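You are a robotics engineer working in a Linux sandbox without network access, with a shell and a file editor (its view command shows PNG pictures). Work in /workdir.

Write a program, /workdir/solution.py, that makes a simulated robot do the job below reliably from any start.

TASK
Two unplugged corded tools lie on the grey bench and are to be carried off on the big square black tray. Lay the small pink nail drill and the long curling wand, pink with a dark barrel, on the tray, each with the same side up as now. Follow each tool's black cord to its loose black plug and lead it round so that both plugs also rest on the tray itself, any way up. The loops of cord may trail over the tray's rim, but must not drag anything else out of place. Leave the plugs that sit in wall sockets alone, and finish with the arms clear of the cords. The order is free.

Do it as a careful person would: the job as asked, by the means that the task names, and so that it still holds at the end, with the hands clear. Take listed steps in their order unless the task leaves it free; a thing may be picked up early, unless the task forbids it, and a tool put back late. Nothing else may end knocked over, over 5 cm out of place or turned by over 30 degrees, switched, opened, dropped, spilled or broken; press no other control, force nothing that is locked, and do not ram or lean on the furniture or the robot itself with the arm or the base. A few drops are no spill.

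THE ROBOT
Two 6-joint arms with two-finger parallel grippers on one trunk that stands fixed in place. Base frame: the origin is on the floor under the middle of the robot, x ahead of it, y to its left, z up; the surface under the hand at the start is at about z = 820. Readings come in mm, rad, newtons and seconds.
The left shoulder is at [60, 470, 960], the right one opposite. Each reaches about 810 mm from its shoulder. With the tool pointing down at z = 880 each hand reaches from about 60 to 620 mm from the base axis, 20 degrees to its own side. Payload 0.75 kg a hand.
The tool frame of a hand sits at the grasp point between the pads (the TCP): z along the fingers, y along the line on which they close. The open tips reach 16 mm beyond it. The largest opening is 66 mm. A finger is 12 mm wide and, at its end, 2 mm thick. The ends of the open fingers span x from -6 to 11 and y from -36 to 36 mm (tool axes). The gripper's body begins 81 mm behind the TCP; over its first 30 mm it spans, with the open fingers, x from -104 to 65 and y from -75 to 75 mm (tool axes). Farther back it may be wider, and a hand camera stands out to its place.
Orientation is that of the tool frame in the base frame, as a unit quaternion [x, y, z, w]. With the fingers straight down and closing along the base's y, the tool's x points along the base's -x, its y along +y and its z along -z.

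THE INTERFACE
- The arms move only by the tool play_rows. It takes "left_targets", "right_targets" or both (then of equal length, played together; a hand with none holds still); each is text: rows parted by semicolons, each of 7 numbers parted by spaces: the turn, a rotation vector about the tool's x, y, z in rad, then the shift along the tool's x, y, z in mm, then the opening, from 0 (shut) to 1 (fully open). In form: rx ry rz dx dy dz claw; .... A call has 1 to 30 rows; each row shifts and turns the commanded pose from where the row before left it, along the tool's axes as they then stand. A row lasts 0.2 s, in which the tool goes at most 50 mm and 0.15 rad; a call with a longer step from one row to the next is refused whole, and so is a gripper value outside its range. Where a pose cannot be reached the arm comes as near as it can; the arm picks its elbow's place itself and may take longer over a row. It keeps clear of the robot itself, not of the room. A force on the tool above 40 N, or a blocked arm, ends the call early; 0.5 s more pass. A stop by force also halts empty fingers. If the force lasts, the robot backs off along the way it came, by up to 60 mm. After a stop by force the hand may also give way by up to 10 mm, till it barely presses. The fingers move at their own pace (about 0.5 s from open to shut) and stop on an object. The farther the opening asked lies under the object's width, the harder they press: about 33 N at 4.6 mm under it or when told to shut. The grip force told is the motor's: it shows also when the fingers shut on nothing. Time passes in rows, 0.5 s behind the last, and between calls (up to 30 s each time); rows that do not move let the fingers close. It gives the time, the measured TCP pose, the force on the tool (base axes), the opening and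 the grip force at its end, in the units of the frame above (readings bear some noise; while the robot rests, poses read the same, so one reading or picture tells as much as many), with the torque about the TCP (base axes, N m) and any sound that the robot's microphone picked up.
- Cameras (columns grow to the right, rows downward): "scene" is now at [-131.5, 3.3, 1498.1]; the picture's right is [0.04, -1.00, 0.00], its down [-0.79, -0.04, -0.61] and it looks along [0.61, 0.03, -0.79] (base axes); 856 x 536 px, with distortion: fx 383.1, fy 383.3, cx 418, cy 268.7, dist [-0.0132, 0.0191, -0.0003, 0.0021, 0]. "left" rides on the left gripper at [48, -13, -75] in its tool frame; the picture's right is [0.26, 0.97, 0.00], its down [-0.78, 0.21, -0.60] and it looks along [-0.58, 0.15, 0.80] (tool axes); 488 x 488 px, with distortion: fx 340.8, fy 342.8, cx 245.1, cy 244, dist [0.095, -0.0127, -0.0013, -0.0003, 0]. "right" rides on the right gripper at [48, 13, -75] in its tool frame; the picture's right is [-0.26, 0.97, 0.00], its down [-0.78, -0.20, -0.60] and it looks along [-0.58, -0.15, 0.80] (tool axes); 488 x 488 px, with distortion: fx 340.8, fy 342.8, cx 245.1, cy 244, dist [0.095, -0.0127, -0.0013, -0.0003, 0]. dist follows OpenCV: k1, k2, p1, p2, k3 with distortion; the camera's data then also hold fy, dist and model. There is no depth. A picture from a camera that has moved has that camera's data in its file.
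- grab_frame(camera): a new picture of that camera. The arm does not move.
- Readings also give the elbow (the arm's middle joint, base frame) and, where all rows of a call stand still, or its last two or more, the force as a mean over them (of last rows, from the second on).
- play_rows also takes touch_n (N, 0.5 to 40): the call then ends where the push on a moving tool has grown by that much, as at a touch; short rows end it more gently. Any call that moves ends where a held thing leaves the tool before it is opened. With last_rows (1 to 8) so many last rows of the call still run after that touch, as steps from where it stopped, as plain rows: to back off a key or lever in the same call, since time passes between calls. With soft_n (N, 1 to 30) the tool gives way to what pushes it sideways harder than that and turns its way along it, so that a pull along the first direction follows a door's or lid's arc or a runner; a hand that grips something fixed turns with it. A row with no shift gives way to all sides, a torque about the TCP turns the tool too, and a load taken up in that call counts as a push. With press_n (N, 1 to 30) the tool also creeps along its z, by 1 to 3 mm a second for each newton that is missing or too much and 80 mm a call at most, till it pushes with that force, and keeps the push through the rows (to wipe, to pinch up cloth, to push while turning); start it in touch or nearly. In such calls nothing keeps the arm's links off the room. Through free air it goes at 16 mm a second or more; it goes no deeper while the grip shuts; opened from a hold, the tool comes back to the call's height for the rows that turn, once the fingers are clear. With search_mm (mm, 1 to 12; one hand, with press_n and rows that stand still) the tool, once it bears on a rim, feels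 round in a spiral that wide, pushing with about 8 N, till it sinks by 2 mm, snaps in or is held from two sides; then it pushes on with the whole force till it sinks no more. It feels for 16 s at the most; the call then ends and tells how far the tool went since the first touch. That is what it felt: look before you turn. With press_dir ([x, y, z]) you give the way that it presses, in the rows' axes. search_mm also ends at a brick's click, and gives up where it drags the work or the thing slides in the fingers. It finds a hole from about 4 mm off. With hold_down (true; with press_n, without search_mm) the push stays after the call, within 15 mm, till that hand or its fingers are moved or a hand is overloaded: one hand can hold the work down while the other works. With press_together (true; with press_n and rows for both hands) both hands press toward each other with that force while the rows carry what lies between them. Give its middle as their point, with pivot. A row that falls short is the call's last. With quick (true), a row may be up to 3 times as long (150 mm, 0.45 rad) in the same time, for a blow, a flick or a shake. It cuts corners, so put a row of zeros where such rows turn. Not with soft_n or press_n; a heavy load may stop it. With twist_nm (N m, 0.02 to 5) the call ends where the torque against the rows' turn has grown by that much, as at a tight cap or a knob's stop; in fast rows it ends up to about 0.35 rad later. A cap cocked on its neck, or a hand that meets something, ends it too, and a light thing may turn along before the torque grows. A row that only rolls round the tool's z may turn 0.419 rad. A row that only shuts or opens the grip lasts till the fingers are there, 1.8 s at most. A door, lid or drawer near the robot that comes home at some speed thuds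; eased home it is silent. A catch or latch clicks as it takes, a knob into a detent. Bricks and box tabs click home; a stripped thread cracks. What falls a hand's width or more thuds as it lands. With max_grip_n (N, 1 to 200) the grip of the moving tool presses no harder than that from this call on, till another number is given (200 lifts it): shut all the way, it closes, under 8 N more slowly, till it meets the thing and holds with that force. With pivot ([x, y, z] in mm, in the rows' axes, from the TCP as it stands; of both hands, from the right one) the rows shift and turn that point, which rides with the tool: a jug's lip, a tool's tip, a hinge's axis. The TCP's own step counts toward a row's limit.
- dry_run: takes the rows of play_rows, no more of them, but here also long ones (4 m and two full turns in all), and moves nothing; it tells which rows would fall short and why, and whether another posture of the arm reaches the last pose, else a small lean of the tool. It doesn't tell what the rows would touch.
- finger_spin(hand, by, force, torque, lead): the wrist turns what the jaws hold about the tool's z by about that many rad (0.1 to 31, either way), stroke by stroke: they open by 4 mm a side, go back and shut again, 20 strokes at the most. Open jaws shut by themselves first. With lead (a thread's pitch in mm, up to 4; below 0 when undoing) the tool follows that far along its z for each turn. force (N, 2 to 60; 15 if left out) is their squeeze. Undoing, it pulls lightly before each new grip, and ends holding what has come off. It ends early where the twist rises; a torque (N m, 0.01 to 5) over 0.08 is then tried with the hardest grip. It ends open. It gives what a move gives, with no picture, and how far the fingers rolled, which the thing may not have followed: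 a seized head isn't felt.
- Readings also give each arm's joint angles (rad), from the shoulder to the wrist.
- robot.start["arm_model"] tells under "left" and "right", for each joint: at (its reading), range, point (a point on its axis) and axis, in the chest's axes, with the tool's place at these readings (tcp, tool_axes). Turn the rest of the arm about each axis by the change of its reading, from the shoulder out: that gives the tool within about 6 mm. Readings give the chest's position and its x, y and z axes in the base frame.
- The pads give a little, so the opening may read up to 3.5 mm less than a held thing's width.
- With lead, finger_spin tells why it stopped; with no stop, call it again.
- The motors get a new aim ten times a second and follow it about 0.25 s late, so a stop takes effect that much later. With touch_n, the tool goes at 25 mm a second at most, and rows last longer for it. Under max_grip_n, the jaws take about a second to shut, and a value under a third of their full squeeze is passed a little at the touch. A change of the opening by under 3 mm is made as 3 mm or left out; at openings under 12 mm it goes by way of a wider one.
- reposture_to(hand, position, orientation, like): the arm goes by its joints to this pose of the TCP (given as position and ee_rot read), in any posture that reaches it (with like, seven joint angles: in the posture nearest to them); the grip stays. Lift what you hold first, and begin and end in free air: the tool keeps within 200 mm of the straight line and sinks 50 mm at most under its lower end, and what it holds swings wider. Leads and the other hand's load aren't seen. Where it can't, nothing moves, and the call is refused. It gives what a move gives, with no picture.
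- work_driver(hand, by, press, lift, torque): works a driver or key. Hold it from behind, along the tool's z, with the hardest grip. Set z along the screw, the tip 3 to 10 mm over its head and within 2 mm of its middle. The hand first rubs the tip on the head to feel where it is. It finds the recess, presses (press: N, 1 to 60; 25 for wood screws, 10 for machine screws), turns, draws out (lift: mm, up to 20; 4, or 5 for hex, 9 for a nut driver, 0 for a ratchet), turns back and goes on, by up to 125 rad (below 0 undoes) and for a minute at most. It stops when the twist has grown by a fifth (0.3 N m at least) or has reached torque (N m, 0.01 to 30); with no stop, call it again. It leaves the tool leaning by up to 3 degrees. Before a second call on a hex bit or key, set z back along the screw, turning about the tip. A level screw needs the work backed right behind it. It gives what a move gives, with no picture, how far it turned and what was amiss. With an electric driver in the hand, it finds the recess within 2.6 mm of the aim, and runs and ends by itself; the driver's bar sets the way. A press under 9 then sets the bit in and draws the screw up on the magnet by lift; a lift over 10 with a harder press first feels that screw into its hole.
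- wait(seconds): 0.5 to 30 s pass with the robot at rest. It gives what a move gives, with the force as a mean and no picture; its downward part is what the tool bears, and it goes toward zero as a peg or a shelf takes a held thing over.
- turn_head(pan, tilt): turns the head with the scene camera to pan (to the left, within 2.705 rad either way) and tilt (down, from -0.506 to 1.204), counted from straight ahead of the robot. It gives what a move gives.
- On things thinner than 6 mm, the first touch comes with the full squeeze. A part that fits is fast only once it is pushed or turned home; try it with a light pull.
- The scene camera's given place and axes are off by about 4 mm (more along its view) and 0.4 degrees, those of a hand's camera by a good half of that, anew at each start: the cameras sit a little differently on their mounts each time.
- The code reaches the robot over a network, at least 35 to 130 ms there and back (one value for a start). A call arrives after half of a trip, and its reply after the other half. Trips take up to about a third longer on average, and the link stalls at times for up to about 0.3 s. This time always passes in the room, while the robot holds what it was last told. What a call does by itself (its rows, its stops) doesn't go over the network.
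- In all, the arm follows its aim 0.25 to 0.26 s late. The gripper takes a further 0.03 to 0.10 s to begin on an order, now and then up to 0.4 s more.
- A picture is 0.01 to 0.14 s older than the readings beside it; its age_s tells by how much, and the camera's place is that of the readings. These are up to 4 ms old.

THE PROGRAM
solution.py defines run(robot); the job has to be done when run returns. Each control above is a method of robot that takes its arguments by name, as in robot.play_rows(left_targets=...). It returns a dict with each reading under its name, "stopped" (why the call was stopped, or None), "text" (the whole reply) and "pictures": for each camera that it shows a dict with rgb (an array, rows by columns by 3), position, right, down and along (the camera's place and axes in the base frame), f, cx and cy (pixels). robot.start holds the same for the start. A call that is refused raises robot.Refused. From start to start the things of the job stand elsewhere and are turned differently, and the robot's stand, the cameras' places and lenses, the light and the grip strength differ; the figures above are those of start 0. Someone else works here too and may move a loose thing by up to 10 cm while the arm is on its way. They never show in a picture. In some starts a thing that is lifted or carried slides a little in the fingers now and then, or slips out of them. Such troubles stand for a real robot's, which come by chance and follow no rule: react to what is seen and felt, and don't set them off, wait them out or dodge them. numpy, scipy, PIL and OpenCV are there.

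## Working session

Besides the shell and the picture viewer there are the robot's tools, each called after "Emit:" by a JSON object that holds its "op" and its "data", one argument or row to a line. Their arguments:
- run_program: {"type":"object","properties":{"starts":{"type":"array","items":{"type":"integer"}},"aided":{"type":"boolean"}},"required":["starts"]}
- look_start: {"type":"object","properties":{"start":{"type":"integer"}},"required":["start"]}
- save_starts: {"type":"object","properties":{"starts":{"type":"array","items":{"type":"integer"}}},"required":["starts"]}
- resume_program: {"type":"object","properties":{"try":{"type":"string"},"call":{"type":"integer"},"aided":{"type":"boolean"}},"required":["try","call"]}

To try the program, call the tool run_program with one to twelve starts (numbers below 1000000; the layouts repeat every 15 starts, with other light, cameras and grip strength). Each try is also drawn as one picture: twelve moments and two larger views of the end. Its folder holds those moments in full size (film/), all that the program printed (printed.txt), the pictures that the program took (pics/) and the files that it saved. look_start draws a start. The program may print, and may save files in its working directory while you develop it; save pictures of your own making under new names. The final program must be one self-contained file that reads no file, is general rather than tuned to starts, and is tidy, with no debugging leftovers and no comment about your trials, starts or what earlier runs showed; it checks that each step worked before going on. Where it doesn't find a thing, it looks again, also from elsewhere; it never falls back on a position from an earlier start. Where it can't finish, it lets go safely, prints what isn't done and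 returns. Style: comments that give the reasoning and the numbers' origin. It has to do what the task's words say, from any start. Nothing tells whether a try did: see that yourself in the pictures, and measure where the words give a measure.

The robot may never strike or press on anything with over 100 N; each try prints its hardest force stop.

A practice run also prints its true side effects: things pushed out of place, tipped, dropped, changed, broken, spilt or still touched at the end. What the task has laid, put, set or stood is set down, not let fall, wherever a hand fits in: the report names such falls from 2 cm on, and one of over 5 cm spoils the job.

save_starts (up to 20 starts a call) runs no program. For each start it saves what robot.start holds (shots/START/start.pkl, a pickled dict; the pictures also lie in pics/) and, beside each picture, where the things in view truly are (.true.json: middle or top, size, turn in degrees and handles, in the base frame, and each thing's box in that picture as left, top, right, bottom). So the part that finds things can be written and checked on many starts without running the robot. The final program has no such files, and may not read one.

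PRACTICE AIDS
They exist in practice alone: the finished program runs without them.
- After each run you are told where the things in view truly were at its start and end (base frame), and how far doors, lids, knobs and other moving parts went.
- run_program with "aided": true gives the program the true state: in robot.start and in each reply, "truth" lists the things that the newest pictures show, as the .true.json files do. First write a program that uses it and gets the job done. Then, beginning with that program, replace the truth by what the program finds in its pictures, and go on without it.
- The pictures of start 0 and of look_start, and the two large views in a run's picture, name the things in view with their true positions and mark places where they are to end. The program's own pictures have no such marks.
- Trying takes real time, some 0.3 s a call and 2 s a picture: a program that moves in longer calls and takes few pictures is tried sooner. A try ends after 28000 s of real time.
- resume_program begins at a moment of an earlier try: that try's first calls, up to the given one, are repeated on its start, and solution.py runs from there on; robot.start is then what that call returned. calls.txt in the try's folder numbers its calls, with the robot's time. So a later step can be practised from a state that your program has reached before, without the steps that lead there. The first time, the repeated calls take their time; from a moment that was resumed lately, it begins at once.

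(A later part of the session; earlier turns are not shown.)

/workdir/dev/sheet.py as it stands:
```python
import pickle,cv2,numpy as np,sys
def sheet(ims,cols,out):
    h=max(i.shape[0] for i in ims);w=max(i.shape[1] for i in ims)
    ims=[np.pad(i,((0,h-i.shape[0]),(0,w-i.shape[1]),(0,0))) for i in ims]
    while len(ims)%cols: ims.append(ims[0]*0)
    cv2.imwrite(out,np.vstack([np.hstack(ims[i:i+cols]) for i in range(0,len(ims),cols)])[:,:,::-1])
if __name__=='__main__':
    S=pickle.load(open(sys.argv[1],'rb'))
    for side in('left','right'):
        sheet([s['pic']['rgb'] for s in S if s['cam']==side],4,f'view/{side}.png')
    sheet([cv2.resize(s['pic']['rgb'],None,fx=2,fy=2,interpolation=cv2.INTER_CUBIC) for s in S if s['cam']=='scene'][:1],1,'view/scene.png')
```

Emit:
{"op": "run_program", "data": {
  "starts": [255,256,257,258,259,260,261,262,263,264,265,266]
}}

```text
start 255: the simulator could not run this start; take another

start 256: the program ran to its end; ended at 288 s after 92 calls; force stops 0; side effects: none; picture: runs/038_start256/film.png
truly, at the start (base frame, mm): nail drill middle [390.0, 294.0, 834.0], turned -101.0 degrees; serving tray middle [420.0, 0.0, 827.0], turned 0.0 degrees; curling wand middle [516.0, -247.0, 841.0], turned -101.0 degrees; curling wand plug middle [251.0, -285.0, 841.0], turned -10.0 degrees; nail drill plug middle [477.0, 198.0, 841.0], turned -130.0 degrees; nail drill bit middle [371.0, 199.0, 834.0], turned to -0.0 degrees (shut 0.0, open 360.0); nail drill switch middle [390.0, 298.0, 851.0], turned to -12.0 degrees (shut -12.0, open 12.0); colour mixer switch middle [604.0, 93.0, 841.0], turned to -12.0 degrees (shut -12.0, open 12.0); colour mixer paddle middle [662.0, 155.0, 1083.0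], turned to 0.0 degrees (shut 0.0, open 360.0); curling wand cord middle [417.0, -390.0, 829.0]; curling wand switch middle [584.0, -259.0, 865.0], turned to -12.0 degrees (shut -12.0, open 12.0); nail drill cord middle [580.0, 362.0, 826.0]; colour mixer middle [720.0, 155.0, 921.0], turned -90.0 degrees
truly, at the end (base frame, mm): nail drill middle [509.0, 10.0, 843.0], turned -84.0 degrees; serving tray middle [410.0, 13.0, 827.0], turned 2.0 degrees; curling wand middle [401.0, 37.0, 845.0], turned -51.0 degrees; curling wand plug middle [411.0, -82.0, 845.0], turned -43.0 degrees; nail drill plug middle [338.0, 97.0, 843.0], turned 164.0 degrees; sectioning clip lever middle [480.0, 495.0, 832.0], turned to -0.0 degrees (shut 0.0, open 30.0); colour scale tare button middle [504.0, -480.0, 839.0], slid to -0.0 (shut 0.0, open 2.0); sectioning clip middle [480.0, 495.0, 821.0], turned -93.0 degrees; sectioning clip lever middle [508.0, 495.0, 832.0], turned to -0.0 degrees (shut 0.0, open 30.0); sectioning clip middle [508.0, 495.0, 821.0], turned -91.0 degrees; sectioning clip lever middle [480.0, 605.0, 832.0], turned to -0.0 degrees (shut 0.0, open 30.0); sectioning clip middle [480.0, 605.0, 821.0], turned -92.0 degrees; sectioning clip lever middle [508.0, 605.0, 832.0], turned to -0.0 degrees (shut 0.0, open 30.0); sectioning clip middle [508.0, 605.0, 821.0], turned -85.0 degrees; colour scale middle [590.0, -425.0, 829.0], turned -90.0 degrees; processing lamp middle [680.0, -685.0, 976.0], turned -90.0 degrees
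truly, parts that move: nail drill bit turns from 0 (shut) to 360 (open) degrees: -0 at the start, -0 to -0 on the way, 0 at the end; nail drill switch turns from -12 (shut) to 12 (open) degrees: -12 at the start, -12 to -12 on the way, -12 at the end; colour mixer switch turns from -12 (shut) to 12 (open) degrees: -12 at the start, -12 to -12 on the way, -12 at the end; colour mixer paddle turns from 0 (shut) to 360 (open) degrees: 0 at the start, 0 to 0 on the way, 0 at the end; curling wand switch turns from -12 (shut) to 12 (open) degrees: -12 at the start, -12 to -12 on the way, -12 at the end; sectioning clip lever turns from 0 (shut) to 30 (open) degrees: -0 at the start, -0 to -0 on the way, -0 at the end; sectioning clip lever turns from 0 (shut) to 30 (open) degrees: -0 at the start, -0 to -0 on the way, -0 at the end; sectioning clip lever turns from 0 (shut) to 30 (open) degrees: -0 at the start, -0 to -0 on the way, -0 at the end
Both tools and both plugs lie on the tray.

start 257: the program ran to its end; ended at 217 s after 72 calls; force stops 0; side effects: none; picture: runs/038_start257/film.png
truly, at the start (base frame, mm): nail drill middle [296.0, 354.0, 834.0], turned 163.0 degrees; serving tray middle [389.0, 96.0, 827.0], turned 102.0 degrees; curling wand middle [363.0, -347.0, 841.0], turned 162.0 degrees; curling wand plug middle [222.0, -385.0, 841.0], turned -50.0 degrees; nail drill plug middle [598.0, 341.0, 841.0], turned 130.0 degrees; nail drill switch middle [300.0, 353.0, 851.0], turned to -12.0 degrees (shut -12.0, open 12.0); nail drill cord middle [554.0, 224.0, 837.0]; curling wand switch middle [342.0, -413.0, 865.0], turned to -12.0 degrees (shut -12.0, open 12.0); colour mixer switch middle [604.0, 143.0, 841.0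], turned to -12.0 degrees (shut -12.0, open 12.0); nail drill bit middle [203.0, 382.0, 834.0], turned to 0.0 degrees (shut 0.0, open 360.0); colour mixer paddle middle [662.0, 205.0, 1083.0], turned to 0.0 degrees (shut 0.0, open 360.0); colour scale tare button middle [504.0, -430.0, 839.0], slid to -0.0 (shut 0.0, open 2.0); colour scale middle [590.0, -375.0, 829.0], turned -90.0 degrees; developer pump middle [762.0, -195.0, 1023.0], slid to -0.0 (shut 0.0, open 14.0); red tint pump middle [762.0, -35.0, 1023.0], slid to -0.0 (shut 0.0, open 14.0)
truly, at the end (base frame, mm): nail drill middle [380.0, 199.0, 838.0], turned -173.0 degrees; serving tray middle [389.0, 96.0, 827.0], turned 102.0 degrees; curling wand middle [376.0, 80.0, 845.0], turned -123.0 degrees; curling wand plug middle [358.0, -11.0, 840.0], turned 30.0 degrees; nail drill plug middle [478.0, 136.0, 845.0], turned -170.0 degrees; colour scale tare button middle [504.0, -430.0, 839.0], slid to -0.0 (shut 0.0, open 2.0); sectioning clip lever middle [480.0, 545.0, 832.0], turned to -0.0 degrees (shut 0.0, open 30.0); sectioning clip middle [480.0, 545.0, 821.0], turned -93.0 degrees; sectioning clip lever middle [508.0, 545.0, 832.0], turned to -0.0 degrees (shut 0.0, open 30.0); sectioning clip middle [508.0, 545.0, 821.0], turned -91.0 degrees; sectioning clip lever middle [480.0, 655.0, 832.0], turned to -0.0 degrees (shut 0.0, open 30.0); nail drill switch middle [384.0, 200.0, 855.0], turned to -12.0 degrees (shut -12.0, open 12.0); sectioning clip middle [480.0, 655.0, 821.0], turned -92.0 degrees; sectioning clip lever middle [508.0, 655.0, 832.0], turned to -0.0 degrees (shut 0.0, open 30.0); sectioning clip middle [508.0, 655.0, 821.0], turned -85.0 degrees; nail drill bit middle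 [284.0, 187.0, 838.0], turned to -0.0 degrees (shut 0.0, open 360.0)
truly, parts that move: nail drill switch turns from -12 (shut) to 12 (open) degrees: -12 at the start, -12 to -12 on the way, -12 at the end; curling wand switch turns from -12 (shut) to 12 (open) degrees: -12 at the start, -12 to -12 on the way, -12 at the end; colour mixer switch turns from -12 (shut) to 12 (open) degrees: -12 at the start, -12 to -11.8 on the way, -11.8 at the end; nail drill bit turns from 0 (shut) to 360 (open) degrees: 0 at the start, 0 to 0 on the way, -0 at the end; colour mixer paddle turns from 0 (shut) to 360 (open) degrees: 0 at the start, 0 to 0 on the way, 0 at the end; colour scale tare button slides from 0 (shut) to 2 (open) mm: -0 at the start, -0 to -0 on the way, -0 at the end; developer pump slides from 0 (shut) to 14 (open) mm: -0 at the start, -0 to -0 on the way, -0 at the end; red tint pump slides from 0 (shut) to 14 (open) mm: -0 at the start, -0 to -0 on the way, -0 at the end
Both tools and both plugs lie on the tray.

start 258: the program ran to its end; ended at 250 s after 79 calls; force stops 0; side effects: none; picture: runs/038_start258/film.png
truly, at the start (base frame, mm): nail drill middle [341.0, 296.0, 834.0], turned 92.0 degrees; serving tray middle [439.0, 44.0, 827.0], turned 177.0 degrees; curling wand middle [476.0, -178.0, 841.0], turned -87.0 degrees; curling wand plug middle [471.0, -346.0, 841.0], turned -28.0 degrees; nail drill plug middle [695.0, 342.0, 841.0], turned -94.0 degrees; nail drill switch middle [342.0, 293.0, 851.0], turned to -12.0 degrees (shut -12.0, open 12.0); curling wand switch middle [545.0, -174.0, 865.0], turned to -12.0 degrees (shut -12.0, open 12.0); nail drill bit middle [338.0, 394.0, 834.0], turned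 to -0.0 degrees (shut 0.0, open 360.0); nail drill cord middle [367.0, 419.0, 823.0]; colour mixer paddle middle [712.0, 205.0, 1083.0], turned to 0.0 degrees (shut 0.0, open 360.0); colour mixer switch middle [654.0, 143.0, 841.0], turned to -12.0 degrees (shut -12.0, open 12.0); colour scale tare button middle [554.0, -430.0, 839.0], slid to -0.0 (shut 0.0, open 2.0)
truly, at the end (base frame, mm): nail drill middle [393.0, 79.0, 838.0], turned 58.0 degrees; serving tray middle [441.0, 46.0, 827.0], turned 177.0 degrees; curling wand middle [460.0, 11.0, 845.0], turned -51.0 degrees; curling wand plug middle [451.0, 103.0, 845.0], turned -21.0 degrees; nail drill plug middle [357.0, 132.0, 845.0], turned 149.0 degrees; sectioning clip lever middle [530.0, 545.0, 832.0], turned to -0.0 degrees (shut 0.0, open 30.0); nail drill cord middle [378.0, 256.0, 828.0]; colour scale tare button middle [554.0, -430.0, 839.0], slid to -0.0 (shut 0.0, open 2.0); sectioning clip middle [530.0, 545.0, 821.0], turned -93.0 degrees; sectioning clip lever middle [558.0, 545.0, 832.0], turned to -0.0 degrees (shut 0.0, open 30.0); sectioning clip middle [558.0, 545.0, 821.0], turned -91.0 degrees; sectioning clip lever middle [530.0, 655.0, 832.0], turned to -0.0 degrees (shut 0.0, open 30.0); sectioning clip middle [530.0, 655.0, 821.0], turned -92.0 degrees; sectioning clip lever middle [558.0, 655.0, 832.0], turned to -0.0 degrees (shut 0.0, open 30.0); sectioning clip middle [558.0, 655.0, 821.0], turned -85.0 degrees; nail drill bit middle [444.0, 162.0, 838.0], turned to -0.0 degrees (shut 0.0, open 360.0)
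truly, parts that move: nail drill switch turns from -12 (shut) to 12 (open) degrees: -12 at the start, -12 to -12 on the way, -12 at the end; curling wand switch turns from -12 (shut) to 12 (open) degrees: -12 at the start, -12 to -12 on the way, -12 at the end; nail drill bit turns from 0 (shut) to 360 (open) degrees: -0 at the start, -0 to -0 on the way, -0 at the end; colour mixer paddle turns from 0 (shut) to 360 (open) degrees: 0 at the start, 0 to 0 on the way, 0 at the end; colour mixer switch turns from -12 (shut) to 12 (open) degrees: -12 at the start, -12 to -12 on the way, -12 at the end; colour scale tare button slides from 0 (shut) to 2 (open) mm: -0 at the start, -0 to -0 on the way, -0 at the end; sectioning clip lever turns from 0 (shut) to 30 (open) degrees: -0 at the start, -0 to -0 on the way, -0 at the end; sectioning clip lever turns from 0 (shut) to 30 (open) degrees: -0 at the start, -0 to -0 on the way, -0 at the end
Both tools and both plugs lie on the tray.

start 259: the program ran to its end; ended at 437 s after 188 calls; force stops 0; side effects: none; picture: runs/038_start259/film.png
truly, at the start (base frame, mm): nail drill middle [444.0, 230.0, 834.0], turned -18.0 degrees; serving tray middle [418.0, -17.0, 827.0], turned 171.0 degrees; curling wand middle [566.0, -336.0, 841.0], turned 88.0 degrees; curling wand plug middle [355.0, -335.0, 841.0], turned -47.0 degrees; nail drill plug middle [611.0, 242.0, 841.0], turned -133.0 degrees; curling wand cord middle [331.0, -199.0, 838.0]; nail drill switch middle [441.0, 230.0, 851.0], turned to -12.0 degrees (shut -12.0, open 12.0); nail drill bit middle [537.0, 199.0, 834.0], turned to -0.0 degrees (shut 0.0, open 360.0); curling wand switch middle [497.0, -334.0, 865.0],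 turned to -12.0 degrees (shut -12.0, open 12.0); colour mixer switch middle [654.0, 43.0, 841.0], turned to -12.0 degrees (shut -12.0, open 12.0); nail drill cord middle [475.0, 440.0, 827.0]; colour mixer paddle middle [712.0, 105.0, 1083.0], turned to 0.0 degrees (shut 0.0, open 360.0); sectioning clip lever middle [530.0, 445.0, 832.0], turned to -0.0 degrees (shut 0.0, open 30.0); sectioning clip middle [530.0, 445.0, 821.0], turned -93.0 degrees; sectioning clip lever middle [558.0, 445.0, 832.0], turned to -0.0 degrees (shut 0.0, open 30.0); sectioning clip middle [558.0, 445.0, 821.0], turned -91.0 degrees
truly, at the end (base frame, mm): nail drill middle [464.0, 51.0, 839.0], turned -42.0 degrees; serving tray middle [418.0, -17.0, 827.0], turned 172.0 degrees; curling wand middle [417.0, -12.0, 845.0], turned -142.0 degrees; curling wand plug middle [340.0, -92.0, 846.0], turned 127.0 degrees; nail drill plug middle [337.0, 2.0, 845.0], turned -177.0 degrees; sectioning clip lever middle [530.0, 445.0, 832.0], turned to -0.0 degrees (shut 0.0, open 30.0); colour scale tare button middle [554.0, -530.0, 839.0], slid to -0.0 (shut 0.0, open 2.0); sectioning clip middle [530.0, 445.0, 821.0], turned -93.0 degrees; sectioning clip lever middle [527.0, 567.0, 832.0], turned to -0.0 degrees (shut 0.0, open 30.0); sectioning clip middle [527.0, 568.0, 821.0], turned -89.0 degrees; sectioning clip lever middle [558.0, 445.0, 832.0], turned to -0.0 degrees (shut 0.0, open 30.0); sectioning clip middle [558.0, 445.0, 821.0], turned -91.0 degrees; sectioning clip lever middle [568.0, 561.0, 832.0], turned to -0.0 degrees (shut 0.0, open 30.0); curling wand cord middle [378.0, -199.0, 836.0]; sectioning clip middle [568.0, 562.0, 821.0], turned -85.0 degrees; nail drill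 cord middle [431.0, 216.0, 835.0]
truly, parts that move: nail drill switch turns from -12 (shut) to 12 (open) degrees: -12 at the start, -12 to -12 on the way, -12 at the end; nail drill bit turns from 0 (shut) to 360 (open) degrees: -0 at the start, -0 to -0 on the way, 0 at the end; curling wand switch turns from -12 (shut) to 12 (open) degrees: -12 at the start, -12 to -12 on the way, -12 at the end; colour mixer switch turns from -12 (shut) to 12 (open) degrees: -12 at the start, -12 to -12 on the way, -12 at the end; colour mixer paddle turns from 0 (shut) to 360 (open) degrees: 0 at the start, 0 to 0 on the way, 0 at the end; sectioning clip lever turns from 0 (shut) to 30 (open) degrees: -0 at the start, -0 to -0 on the way, -0 at the end; sectioning clip lever turns from 0 (shut) to 30 (open) degrees: -0 at the start, -0 to -0 on the way, -0 at the end; sectioning clip lever turns from 0 (shut) to 30 (open) degrees: -0 at the start, -0 to -0 on the way, -0 at the end
Both tools and both plugs lie on the tray.

start 260: the program ran to its end; ended at 257 s after 79 calls; force stops 0; side effects: none; picture: runs/038_start260/film.png
truly, at the start (base frame, mm): nail drill middle [427.0, 368.0, 834.0], turned -37.0 degrees; serving tray middle [419.0, 10.0, 827.0], turned -20.0 degrees; curling wand middle [420.0, -231.0, 841.0], turned 91.0 degrees; curling wand plug middle [490.0, -398.0, 841.0], turned 72.0 degrees; nail drill plug middle [639.0, 341.0, 841.0], turned -18.0 degrees; curling wand switch middle [351.0, -232.0, 865.0], turned to -12.0 degrees (shut -12.0, open 12.0); curling wand cord middle [480.0, -214.0, 841.0]; nail drill switch middle [423.0, 369.0, 851.0], turned to -12.0 degrees (shut -12.0, open 12.0); nail drill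 bit middle [505.0, 310.0, 834.0], turned to -0.0 degrees (shut 0.0, open 360.0); colour mixer switch middle [654.0, 93.0, 841.0], turned to -12.0 degrees (shut -12.0, open 12.0); nail drill cord middle [488.0, 441.0, 827.0]; colour mixer paddle middle [712.0, 155.0, 1083.0], turned to 0.0 degrees (shut 0.0, open 360.0); sectioning clip lever middle [530.0, 495.0, 832.0], turned to -0.0 degrees (shut 0.0, open 30.0); sectioning clip middle [530.0, 495.0, 821.0], turned -93.0 degrees
truly, at the end (base frame, mm): nail drill middle [478.0, 104.0, 840.0], turned -13.0 degrees; serving tray middle [419.0, 10.0, 827.0], turned -20.0 degrees; curling wand middle [409.0, 0.0, 845.0], turned 19.0 degrees; curling wand plug middle [357.0, -69.0, 845.0], turned 9.0 degrees; nail drill plug middle [495.0, 41.0, 846.0], turned -37.0 degrees; sectioning clip lever middle [531.0, 495.0, 832.0], turned to -0.0 degrees (shut 0.0, open 30.0); colour scale tare button middle [554.0, -480.0, 839.0], slid to -0.0 (shut 0.0, open 2.0); sectioning clip middle [531.0, 495.0, 821.0], turned -93.0 degrees; sectioning clip lever middle [558.0, 495.0, 832.0], turned to -0.0 degrees (shut 0.0, open 30.0); sectioning clip lever middle [530.0, 605.0, 832.0], turned to -0.0 degrees (shut 0.0, open 30.0); sectioning clip middle [558.0, 495.0, 821.0], turned -91.0 degrees; sectioning clip middle [530.0, 605.0, 821.0], turned -92.0 degrees; sectioning clip lever middle [558.0, 605.0, 832.0], turned to -0.0 degrees (shut 0.0, open 30.0); sectioning clip middle [558.0, 605.0, 821.0], turned -85.0 degrees; nail drill cord middle [415.0, 168.0, 851.0]; colour scale middle [640.0, -425.0, 829.0], turned -90.0 degrees
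truly, parts that move: curling wand switch turns from -12 (shut) to 12 (open) degrees: -12 at the start, -12 to -12 on the way, -12 at the end; nail drill switch turns from -12 (shut) to 12 (open) degrees: -12 at the start, -12 to -12 on the way, -12 at the end; nail drill bit turns from 0 (shut) to 360 (open) degrees: -0 at the start, -0 to -0 on the way, 0 at the end; colour mixer switch turns from -12 (shut) to 12 (open) degrees: -12 at the start, -12 to -12 on the way, -12 at the end; colour mixer paddle turns from 0 (shut) to 360 (open) degrees: 0 at the start, 0 to 0 on the way, 0 at the end; sectioning clip lever turns from 0 (shut) to 30 (open) degrees: -0 at the start, -0 to -0 on the way, -0 at the end; sectioning clip lever turns from 0 (shut) to 30 (open) degrees: -0 at the start, -0 to -0 on the way, -0 at the end; sectioning clip lever turns from 0 (shut) to 30 (open) degrees: -0 at the start, -0 to -0 on the way, -0 at the end
Both tools and both plugs lie on the tray.

start 261: the program ran to its end; ended at 232 s after 72 calls; force stops 0; side effects: none; picture: runs/038_start261/film.png
truly, at the start (base frame, mm): nail drill middle [399.0, 325.0, 834.0], turned -158.0 degrees; serving tray middle [363.0, 46.0, 827.0], turned -88.0 degrees; curling wand middle [494.0, -230.0, 841.0], turned 93.0 degrees; curling wand plug middle [454.0, -403.0, 841.0], turned 27.0 degrees; nail drill plug middle [654.0, 386.0, 841.0], turned 94.0 degrees; curling wand switch middle [425.0, -234.0, 865.0], turned to -12.0 degrees (shut -12.0, open 12.0); nail drill bit middle [308.0, 289.0, 834.0], turned to -0.0 degrees (shut 0.0, open 360.0); nail drill switch middle [402.0, 327.0, 851.0], turned to -12.0 degrees (shut -12.0, open 12.0); curling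 wand cord middle [296.0, -388.0, 818.0]; colour mixer paddle middle [712.0, 205.0, 1083.0], turned to 0.0 degrees (shut 0.0, open 360.0); colour scale tare button middle [554.0, -430.0, 839.0], slid to -0.0 (shut 0.0, open 2.0); colour mixer switch middle [654.0, 143.0, 841.0], turned to -12.0 degrees (shut -12.0, open 12.0)
truly, at the end (base frame, mm): nail drill middle [268.0, 85.0, 838.0], turned -90.0 degrees; serving tray middle [363.0, 46.0, 827.0], turned -88.0 degrees; curling wand middle [389.0, 46.0, 845.0], turned 138.0 degrees; curling wand plug middle [446.0, 2.0, 845.0], turned 133.0 degrees; nail drill plug middle [350.0, 126.0, 846.0], turned 171.0 degrees; sectioning clip lever middle [530.0, 545.0, 832.0], turned to -0.0 degrees (shut 0.0, open 30.0); colour scale tare button middle [554.0, -430.0, 839.0], slid to -0.0 (shut 0.0, open 2.0); sectioning clip middle [530.0, 545.0, 821.0], turned -93.0 degrees; sectioning clip lever middle [558.0, 545.0, 832.0], turned to -0.0 degrees (shut 0.0, open 30.0); sectioning clip middle [558.0, 545.0, 821.0], turned -91.0 degrees; sectioning clip lever middle [530.0, 655.0, 832.0], turned to -0.0 degrees (shut 0.0, open 30.0); sectioning clip middle [530.0, 655.0, 821.0], turned -92.0 degrees; sectioning clip lever middle [558.0, 655.0, 832.0], turned to -0.0 degrees (shut 0.0, open 30.0); sectioning clip middle [558.0, 655.0, 821.0], turned -85.0 degrees; nail drill cord middle [499.0, 179.0, 846.0]; colour scale middle [640.0, -375.0, 829.0], turned -90.0 degrees
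truly, parts that move: curling wand switch turns from -12 (shut) to 12 (open) degrees: -12 at the start, -12 to -12 on the way, -12 at the end; nail drill bit turns from 0 (shut) to 360 (open) degrees: -0 at the start, -0 to -0 on the way, 0 at the end; nail drill switch turns from -12 (shut) to 12 (open) degrees: -12 at the start, -12 to -12 on the way, -12 at the end; colour mixer paddle turns from 0 (shut) to 360 (open) degrees: 0 at the start, 0 to 0 on the way, 0 at the end; colour scale tare button slides from 0 (shut) to 2 (open) mm: -0 at the start, -0 to -0 on the way, -0 at the end; colour mixer switch turns from -12 (shut) to 12 (open) degrees: -12 at the start, -12 to -12 on the way, -12 at the end; sectioning clip lever turns from 0 (shut) to 30 (open) degrees: -0 at the start, -0 to -0 on the way, -0 at the end; sectioning clip lever turns from 0 (shut) to 30 (open) degrees: -0 at the start, -0 to -0 on the way, -0 at the end
Both tools and both plugs lie on the tray.

start 262: the program ran to its end; ended at 213 s after 72 calls; force stops 0; side effects: none; picture: runs/038_start262/film.png
truly, at the start (base frame, mm): nail drill middle [394.0, 388.0, 834.0], turned -164.0 degrees; serving tray middle [399.0, 112.0, 827.0], turned 9.0 degrees; curling wand middle [360.0, -282.0, 841.0], turned 52.0 degrees; curling wand plug middle [377.0, -443.0, 841.0], turned 115.0 degrees; nail drill plug middle [543.0, 421.0, 841.0], turned 73.0 degrees; curling wand switch middle [306.0, -239.0, 865.0], turned to -12.0 degrees (shut -12.0, open 12.0); curling wand cord middle [444.0, -192.0, 829.0]; nail drill bit middle [300.0, 361.0, 834.0], turned to -0.0 degrees (shut 0.0, open 360.0); nail drill switch middle [397.0, 390.0, 851.0], turned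 to -12.0 degrees (shut -12.0, open 12.0); nail drill cord middle [592.0, 250.0, 839.0]; colour mixer switch middle [654.0, 143.0, 841.0], turned to -12.0 degrees (shut -12.0, open 12.0); colour mixer paddle middle [712.0, 205.0, 1083.0], turned to 0.0 degrees (shut 0.0, open 360.0); colour scale tare button middle [554.0, -430.0, 839.0], slid to -0.0 (shut 0.0, open 2.0)
truly, at the end (base frame, mm): nail drill middle [292.0, 132.0, 838.0], turned -91.0 degrees; serving tray middle [398.0, 110.0, 827.0], turned 8.0 degrees; curling wand middle [388.0, 77.0, 845.0], turned -39.0 degrees; curling wand plug middle [424.0, 8.0, 845.0], turned 14.0 degrees; nail drill plug middle [382.0, 205.0, 845.0], turned 151.0 degrees; sectioning clip lever middle [530.0, 545.0, 832.0], turned to -0.0 degrees (shut 0.0, open 30.0); colour scale tare button middle [554.0, -430.0, 839.0], slid to -0.0 (shut 0.0, open 2.0); sectioning clip middle [530.0, 545.0, 821.0], turned -93.0 degrees; sectioning clip lever middle [558.0, 545.0, 832.0], turned to -0.0 degrees (shut 0.0, open 30.0); sectioning clip middle [558.0, 545.0, 821.0], turned -91.0 degrees; sectioning clip lever middle [530.0, 655.0, 832.0], turned to -0.0 degrees (shut 0.0, open 30.0); sectioning clip middle [530.0, 655.0, 821.0], turned -92.0 degrees; sectioning clip lever middle [558.0, 655.0, 832.0], turned to -0.0 degrees (shut 0.0, open 30.0); sectioning clip middle [558.0, 655.0, 821.0], turned -85.0 degrees; nail drill cord middle [517.0, 225.0, 834.0]; nail drill switch middle [292.0, 136.0, 855.0], turned to -12.0 degrees (shut -12.0, open 12.0)
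truly, parts that move: curling wand switch turns from -12 (shut) to 12 (open) degrees: -12 at the start, -12 to -12 on the way, -12 at the end; nail drill bit turns from 0 (shut) to 360 (open) degrees: -0 at the start, -0 to -0 on the way, -0 at the end; nail drill switch turns from -12 (shut) to 12 (open) degrees: -12 at the start, -12 to -12 on the way, -12 at the end; colour mixer switch turns from -12 (shut) to 12 (open) degrees: -12 at the start, -12 to -11.9 on the way, -11.9 at the end; colour mixer paddle turns from 0 (shut) to 360 (open) degrees: 0 at the start, 0 to 0 on the way, 0 at the end; colour scale tare button slides from 0 (shut) to 2 (open) mm: -0 at the start, -0 to -0 on the way, -0 at the end; sectioning clip lever turns from 0 (shut) to 30 (open) degrees: -0 at the start, -0 to -0 on the way, -0 at the end; sectioning clip lever turns from 0 (shut) to 30 (open) degrees: -0 at the start, -0 to -0 on the way, -0 at the end
Both tools and both plugs lie on the tray.

start 263: the program ran to its end; ended at 263 s after 84 calls; force stops 0; side effects: none; picture: runs/038_start263/film.png
truly, at the start (base frame, mm): nail drill middle [367.0, 238.0, 834.0], turned -11.0 degrees; serving tray middle [420.0, 0.0, 827.0], turned 0.0 degrees; curling wand middle [357.0, -197.0, 841.0], turned -91.0 degrees; curling wand plug middle [466.0, -303.0, 841.0], turned -171.0 degrees; nail drill plug middle [613.0, 338.0, 841.0], turned -135.0 degrees; nail drill switch middle [363.0, 238.0, 851.0], turned to -12.0 degrees (shut -12.0, open 12.0); nail drill bit middle [462.0, 219.0, 834.0], turned to 0.0 degrees (shut 0.0, open 360.0); curling wand switch middle [426.0, -199.0, 865.0], turned to -12.0 degrees (shut -12.0, open 12.0);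 colour mixer paddle middle [662.0, 155.0, 1083.0], turned to 0.0 degrees (shut 0.0, open 360.0); colour mixer switch middle [604.0, 93.0, 841.0], turned to -12.0 degrees (shut -12.0, open 12.0); nail drill cord middle [410.0, 499.0, 831.0]; sectioning clip lever middle [480.0, 495.0, 832.0], turned to -0.0 degrees (shut 0.0, open 30.0); sectioning clip middle [480.0, 495.0, 821.0], turned -93.0 degrees; sectioning clip lever middle [508.0, 495.0, 832.0], turned to -0.0 degrees (shut 0.0, open 30.0); sectioning clip middle [508.0, 495.0, 821.0], turned -91.0 degrees; colour mixer middle [720.0, 155.0, 921.0], turned -90.0 degrees
truly, at the end (base frame, mm): nail drill middle [452.0, 111.0, 838.0], turned 2.0 degrees; serving tray middle [420.0, 0.0, 827.0], turned 0.0 degrees; curling wand middle [420.0, 20.0, 845.0], turned -135.0 degrees; curling wand plug middle [415.0, -89.0, 846.0], turned 152.0 degrees; nail drill plug middle [341.0, 21.0, 845.0], turned -173.0 degrees; sectioning clip lever middle [480.0, 494.0, 832.0], turned to -0.0 degrees (shut 0.0, open 30.0); colour scale tare button middle [504.0, -480.0, 839.0], slid to -0.0 (shut 0.0, open 2.0); sectioning clip middle [480.0, 495.0, 821.0], turned -93.0 degrees; sectioning clip lever middle [508.0, 495.0, 832.0], turned to -0.0 degrees (shut 0.0, open 30.0); sectioning clip lever middle [469.0, 590.0, 832.0], turned to -0.0 degrees (shut 0.0, open 30.0); nail drill cord middle [359.0, 270.0, 836.0]; sectioning clip middle [508.0, 495.0, 821.0], turned -91.0 degrees; sectioning clip middle [469.0, 591.0, 821.0], turned -96.0 degrees; sectioning clip lever middle [494.0, 594.0, 832.0], turned to -0.0 degrees (shut 0.0, open 30.0); sectioning clip middle [494.0, 594.0, 821.0], turned -94.0 degrees; colour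 scale middle [590.0, -425.0, 829.0], turned -90.0 degrees
truly, parts that move: nail drill switch turns from -12 (shut) to 12 (open) degrees: -12 at the start, -12 to -12 on the way, -12 at the end; nail drill bit turns from 0 (shut) to 360 (open) degrees: 0 at the start, 0 to 0 on the way, -0 at the end; curling wand switch turns from -12 (shut) to 12 (open) degrees: -12 at the start, -12 to -12 on the way, -12 at the end; colour mixer paddle turns from 0 (shut) to 360 (open) degrees: 0 at the start, 0 to 0 on the way, 0 at the end; colour mixer switch turns from -12 (shut) to 12 (open) degrees: -12 at the start, -12 to -12 on the way, -12 at the end; sectioning clip lever turns from 0 (shut) to 30 (open) degrees: -0 at the start, -0 to -0 on the way, -0 at the end; sectioning clip lever turns from 0 (shut) to 30 (open) degrees: -0 at the start, -0 to -0 on the way, -0 at the end; sectioning clip lever turns from 0 (shut) to 30 (open) degrees: -0 at the start, -0 to -0 on the way, -0 at the end
Both tools and both plugs lie on the tray.

start 264: the program ran to its end; ended at 263 s after 87 calls; force stops 0; side effects: none; picture: runs/038_start264/film.png
truly, at the start (base frame, mm): nail drill middle [290.0, 179.0, 834.0], turned 150.0 degrees; serving tray middle [420.0, -50.0, 827.0], turned 0.0 degrees; curling wand middle [416.0, -298.0, 841.0], turned -103.0 degrees; curling wand plug middle [269.0, -442.0, 841.0], turned -141.0 degrees; nail drill plug middle [457.0, 213.0, 841.0], turned -146.0 degrees; nail drill switch middle [294.0, 178.0, 851.0], turned to -12.0 degrees (shut -12.0, open 12.0); curling wand switch middle [484.0, -314.0, 865.0], turned to -12.0 degrees (shut -12.0, open 12.0); nail drill bit middle [206.0, 228.0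, 834.0], turned to 0.0 degrees (shut 0.0, open 360.0); nail drill cord middle [242.0, 217.0, 800.0]; curling wand cord middle [451.0, -465.0, 834.0]; colour mixer paddle middle [662.0, 105.0, 1083.0], turned to 0.0 degrees (shut 0.0, open 360.0); colour mixer switch middle [604.0, 43.0, 841.0], turned to -12.0 degrees (shut -12.0, open 12.0); colour scale tare button middle [504.0, -530.0, 839.0], slid to -0.0 (shut 0.0, open 2.0); colour scale middle [590.0, -475.0, 829.0], turned -90.0 degrees; red tint pump middle [762.0, -135.0, 1023.0], slid to -0.0 (shut 0.0, open 14.0); developer pump middle [762.0, -295.0, 1023.0], slid to -0.0 (shut 0.0, open 14.0)
truly, at the end (base frame, mm): nail drill middle [444.0, 70.0, 838.0], turned 175.0 degrees; serving tray middle [411.0, -41.0, 827.0], turned 2.0 degrees; curling wand middle [417.0, -39.0, 845.0], turned -131.0 degrees; curling wand plug middle [335.0, -128.0, 845.0], turned 168.0 degrees; nail drill plug middle [485.0, -27.0, 845.0], turned 151.0 degrees; sectioning clip lever middle [480.0, 445.0, 832.0], turned to -0.0 degrees (shut 0.0, open 30.0); sectioning clip middle [480.0, 445.0, 821.0], turned -93.0 degrees; colour scale tare button middle [504.0, -530.0, 839.0], slid to -0.0 (shut 0.0, open 2.0); sectioning clip lever middle [480.0, 555.0, 832.0], turned to -0.0 degrees (shut 0.0, open 30.0); sectioning clip lever middle [508.0, 445.0, 832.0], turned to -0.0 degrees (shut 0.0, open 30.0); sectioning clip middle [480.0, 555.0, 821.0], turned -92.0 degrees; sectioning clip middle [508.0, 445.0, 821.0], turned -91.0 degrees; sectioning clip lever middle [508.0, 555.0, 832.0], turned to -0.0 degrees (shut 0.0, open 30.0); sectioning clip middle [508.0, 555.0, 821.0], turned -85.0 degrees; curling wand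 cord middle [442.0, -243.0, 835.0]; colour scale middle [590.0, -475.0, 829.0], turned -90.0 degrees
truly, parts that move: nail drill switch turns from -12 (shut) to 12 (open) degrees: -12 at the start, -12 to -12 on the way, -12 at the end; curling wand switch turns from -12 (shut) to 12 (open) degrees: -12 at the start, -12 to -12 on the way, -12 at the end; nail drill bit turns from 0 (shut) to 360 (open) degrees: 0 at the start, 0 to 0 on the way, -0 at the end; colour mixer paddle turns from 0 (shut) to 360 (open) degrees: 0 at the start, 0 to 0 on the way, 0 at the end; colour mixer switch turns from -12 (shut) to 12 (open) degrees: -12 at the start, -12 to -12 on the way, -12 at the end; colour scale tare button slides from 0 (shut) to 2 (open) mm: -0 at the start, -0 to -0 on the way, -0 at the end; red tint pump slides from 0 (shut) to 14 (open) mm: -0 at the start, -0 to -0 on the way, -0 at the end; developer pump slides from 0 (shut) to 14 (open) mm: -0 at the start, -0 to -0 on the way, -0 at the end
Both tools and both plugs lie on the tray.

start 265: the program ran to its end; ended at 442 s after 145 calls; force stops 0; side effects: none; picture: runs/038_start265/film.png
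truly, at the start (base frame, mm): nail drill middle [366.0, 445.0, 834.0], turned -108.0 degrees; serving tray middle [443.0, 84.0, 827.0], turned 1.0 degrees; curling wand middle [453.0, -167.0, 841.0], turned -76.0 degrees; curling wand plug middle [442.0, -337.0, 841.0], turned -107.0 degrees; nail drill plug middle [544.0, 456.0, 841.0], turned 13.0 degrees; nail drill bit middle [336.0, 352.0, 834.0], turned to -0.0 degrees (shut 0.0, open 360.0); nail drill switch middle [367.0, 449.0, 851.0], turned to -12.0 degrees (shut -12.0, open 12.0); nail drill cord middle [487.0, 273.0, 833.0]; curling wand switch middle [521.0, -151.0, 865.0], turned to -12.0 degrees (shut -12.0, open 12.0); colour mixer paddle middle [712.0, 205.0, 1083.0], turned to 0.0 degrees (shut 0.0, open 360.0); sectioning clip lever middle [530.0, 545.0, 832.0], turned to -0.0 degrees (shut 0.0, open 30.0); colour mixer switch middle [654.0, 143.0, 841.0], turned to -12.0 degrees (shut -12.0, open 12.0); sectioning clip middle [530.0, 545.0, 821.0], turned -93.0 degrees; sectioning clip lever middle [558.0, 545.0, 832.0], turned to -0.0 degrees (shut 0.0, open 30.0)
truly, at the end (base frame, mm): nail drill middle [502.0, 144.0, 838.0], turned 155.0 degrees; serving tray middle [445.0, 86.0, 827.0], turned 1.0 degrees; curling wand middle [433.0, 76.0, 848.0], turned -119.0 degrees; curling wand plug middle [361.0, -2.0, 845.0], turned -154.0 degrees; nail drill plug middle [439.0, 210.0, 842.0], turned -30.0 degrees; sectioning clip lever middle [530.0, 545.0, 832.0], turned to -0.0 degrees (shut 0.0, open 30.0); sectioning clip middle [530.0, 545.0, 821.0], turned -93.0 degrees; colour scale tare button middle [554.0, -430.0, 839.0], slid to -0.0 (shut 0.0, open 2.0); sectioning clip lever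 middle [558.0, 545.0, 832.0], turned to -0.0 degrees (shut 0.0, open 30.0); sectioning clip middle [558.0, 545.0, 821.0], turned -91.0 degrees; sectioning clip lever middle [530.0, 655.0, 832.0], turned to -0.0 degrees (shut 0.0, open 30.0); sectioning clip middle [530.0, 655.0, 821.0], turned -92.0 degrees; nail drill bit middle [414.0, 185.0, 838.0], turned to -52.9 degrees (shut 0.0, open 360.0); sectioning clip lever middle [558.0, 655.0, 832.0], turned to -0.0 degrees (shut 0.0, open 30.0); sectioning clip middle [558.0, 655.0, 821.0], turned -85.0 degrees; colour scale middle [640.0, -375.0, 829.0], turned -90.0 degrees
truly, parts that move: nail drill bit turns from 0 (shut) to 360 (open) degrees: -0 at the start, -52.9 to -0 on the way, -52.9 at the end; nail drill switch turns from -12 (shut) to 12 (open) degrees: -12 at the start, -12 to -12 on the way, -12 at the end; curling wand switch turns from -12 (shut) to 12 (open) degrees: -12 at the start, -12 to -12 on the way, -12 at the end; colour mixer paddle turns from 0 (shut) to 360 (open) degrees: 0 at the start, 0 to 0 on the way, 0 at the end; sectioning clip lever turns from 0 (shut) to 30 (open) degrees: -0 at the start, -0 to -0 on the way, -0 at the end; colour mixer switch turns from -12 (shut) to 12 (open) degrees: -12 at the start, -12 to -12 on the way, -12 at the end; sectioning clip lever turns from 0 (shut) to 30 (open) degrees: -0 at the start, -0 to -0 on the way, -0 at the end; sectioning clip lever turns from 0 (shut) to 30 (open) degrees: -0 at the start, -0 to -0 on the way, -0 at the end
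Both tools and both plugs lie on the tray.

start 266: the program ran to its end; ended at 311 s after 132 calls; force stops 0; side effects: none; picture: runs/038_start266/film.png
truly, at the start (base frame, mm): nail drill middle [416.0, 317.0, 834.0], turned 95.0 degrees; serving tray middle [398.0, 46.0, 827.0], turned 173.0 degrees; curling wand middle [527.0, -258.0, 841.0], turned -90.0 degrees; curling wand plug middle [434.0, -334.0, 841.0], turned -91.0 degrees; nail drill plug middle [638.0, 377.0, 841.0], turned -170.0 degrees; nail drill switch middle [417.0, 314.0, 851.0], turned to -12.0 degrees (shut -12.0, open 12.0); curling wand switch middle [596.0, -258.0, 865.0], turned to -12.0 degrees (shut -12.0, open 12.0); curling wand cord middle [567.0, -371.0, 837.0]; colour mixer paddle middle [662.0, 155.0, 1083.0], turned to 0.0 degrees (shut 0.0, open 360.0); nail drill bit middle [407.0, 415.0, 834.0], turned to -0.0 degrees (shut 0.0, open 360.0); colour mixer switch middle [604.0, 93.0, 841.0], turned to -12.0 degrees (shut -12.0, open 12.0); nail drill cord middle [395.0, 452.0, 828.0]; red tint pump middle [762.0, -85.0, 1023.0], slid to -0.0 (shut 0.0, open 14.0); colour scale tare button middle [504.0, -480.0, 839.0], slid to -0.0 (shut 0.0, open 2.0); colour scale middle [590.0, -425.0, 829.0], turned -90.0 degrees
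truly, at the end (base frame, mm): nail drill middle [361.0, 130.0, 838.0], turned 18.0 degrees; serving tray middle [397.0, 45.0, 827.0], turned 173.0 degrees; curling wand middle [379.0, 59.0, 845.0], turned -64.0 degrees; curling wand plug middle [455.0, -61.0, 845.0], turned -66.0 degrees; nail drill plug middle [490.0, 9.0, 845.0], turned 112.0 degrees; sectioning clip lever middle [480.0, 495.0, 832.0], turned to -0.0 degrees (shut 0.0, open 30.0); colour scale tare button middle [504.0, -480.0, 839.0], slid to -0.0 (shut 0.0, open 2.0); sectioning clip middle [480.0, 495.0, 821.0], turned -93.0 degrees; sectioning clip lever middle [508.0, 495.0, 832.0], turned to -0.0 degrees (shut 0.0, open 30.0); sectioning clip lever middle [463.0, 609.0, 832.0], turned to -0.0 degrees (shut 0.0, open 30.0); sectioning clip middle [508.0, 495.0, 821.0], turned -91.0 degrees; sectioning clip middle [463.0, 610.0, 821.0], turned -91.0 degrees; sectioning clip lever middle [503.0, 630.0, 832.0], turned to -0.0 degrees (shut 0.0, open 30.0); sectioning clip middle [503.0, 630.0, 821.0], turned -85.0 degrees; colour scale middle [590.0, -425.0, 829.0], turned -90.0 degrees; nail drill cord middle [469.0, 230.0, 837.0]
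truly, parts that move: nail drill switch turns from -12 (shut) to 12 (open) degrees: -12 at the start, -12 to -12 on the way, -12 at the end; curling wand switch turns from -12 (shut) to 12 (open) degrees: -12 at the start, -12 to -12 on the way, -12 at the end; colour mixer paddle turns from 0 (shut) to 360 (open) degrees: 0 at the start, 0 to 0 on the way, 0 at the end; nail drill bit turns from 0 (shut) to 360 (open) degrees: -0 at the start, -0 to -0 on the way, 0 at the end; colour mixer switch turns from -12 (shut) to 12 (open) degrees: -12 at the start, -12 to -12 on the way, -12 at the end; red tint pump slides from 0 (shut) to 14 (open) mm: -0 at the start, -0 to -0 on the way, -0 at the end; colour scale tare button slides from 0 (shut) to 2 (open) mm: -0 at the start, -0 to -0 on the way, -0 at the end; sectioning clip lever turns from 0 (shut) to 30 (open) degrees: -0 at the start, -0 to -0 on the way, -0 at the end
Both tools and both plugs lie on the tray.
```

```bash
cd /workdir/dev; cp ../solution.py final_038.py; ls ../runs/038_start265 ../runs/038_start265/pics | head -70; cat > ends2.py <<'E'
import sys,glob,json,cv2,numpy as np
from sheet import sheet
ims=[]
for d in sorted(glob.glob('/workdir/runs/'+sys.argv[1])):
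    f=sorted(glob.glob(d+'/pics/*scene.png'))
    if not f: continue
    im=cv2.imread(f[-1])[:,:,::-1]
    im=cv2.resize(im[175:385,265:545],(480,360),interpolation=cv2.INTER_CUBIC)
    cv2.putText(im,d.split('start')[-1],(2,18),0,.7,(255,0,0),2);ims.append(im)
sheet(ims,4,'../view/a.png')
E
python ends2.py '038*'
```

```text
../runs/038_start265:
calls.txt
film
film.png
pics
printed.txt
solution.py

../runs/038_start265/pics:
000_left.json
000_left.png
000_right.json
000_right.png
000_scene.json
000_scene.png
005_scene.json
005_scene.png
006_left.json
006_left.png
007_right.json
007_right.png
011_right.json
011_right.png
013_right.json
013_right.png
024_scene.json
024_scene.png
028_right.json
028_right.png
030_right.json
030_right.png
035_scene.json
035_scene.png
048_scene.json
048_scene.png
052_left.json
052_left.png
054_left.json
054_left.png
059_scene.json
059_scene.png
067_scene.json
067_scene.png
071_left.json
071_left.png
073_left.json
073_left.png
079_scene.json
079_scene.png
086_scene.json
086_scene.png
088_scene.json
088_scene.png
090_scene.json
090_scene.png
092_scene.json
092_scene.png
097_left.json
097_left.png
099_left.json
099_left.png
103_scene.json
103_scene.png
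110_scene.json
110_scene.png
112_scene.json
112_scene.png
114_scene.json
114_scene.png
116_scene.json
```

View /workdir/view/a.png

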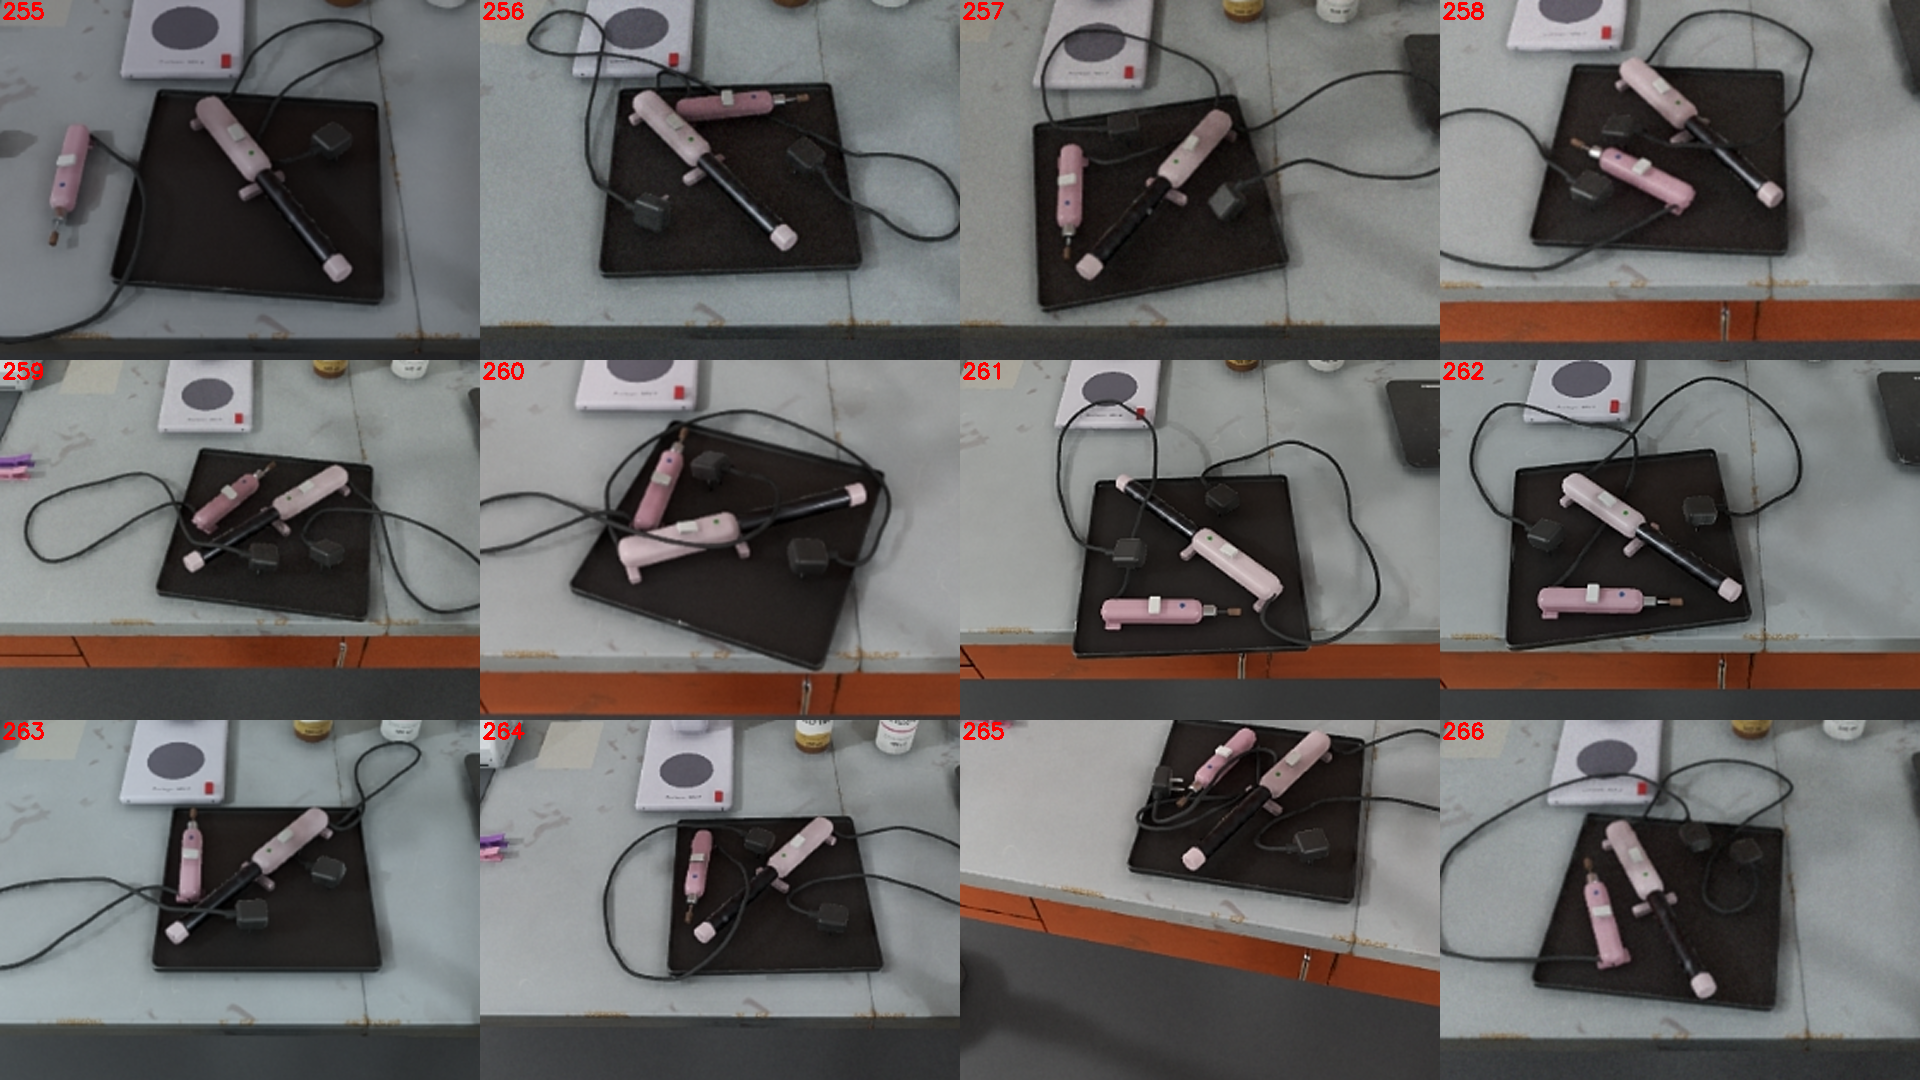

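```bash
cd /workdir/runs && ls 038_start255 038_start255/film 2>/dev/null | tr '\n' ' '; echo; ls 038_start255/pics | tail -6 | tr '\n' ' '; echo; cat 038_start255/printed.txt 2>/dev/null; tail -4 038_start255/calls.txt 2>/dev/null | cut -c1-200; echo ---; head -4 038_start265/calls.txt | cut -c1-200; grep -i "stop\|left the" 038*/calls.txt | cut -c1-220; ls 038_start265/film
```

```text
038_start255: pics printed.txt solution.py 
032_right.json 032_right.png 039_scene.json 039_scene.png 047_scene.json 047_scene.png 
---
1 1.8 s play_rows
2 4.5 s play_rows
3 5.7 s turn_head
4 5.7 s grab_frame
00_0s.png
01_48s.png
02_91s.png
03_114s.png
04_163s.png
05_218s.png
06_239s.png
07_300s.png
08_328s.png
09_389s.png
10_426s.png
11_442s.png
```

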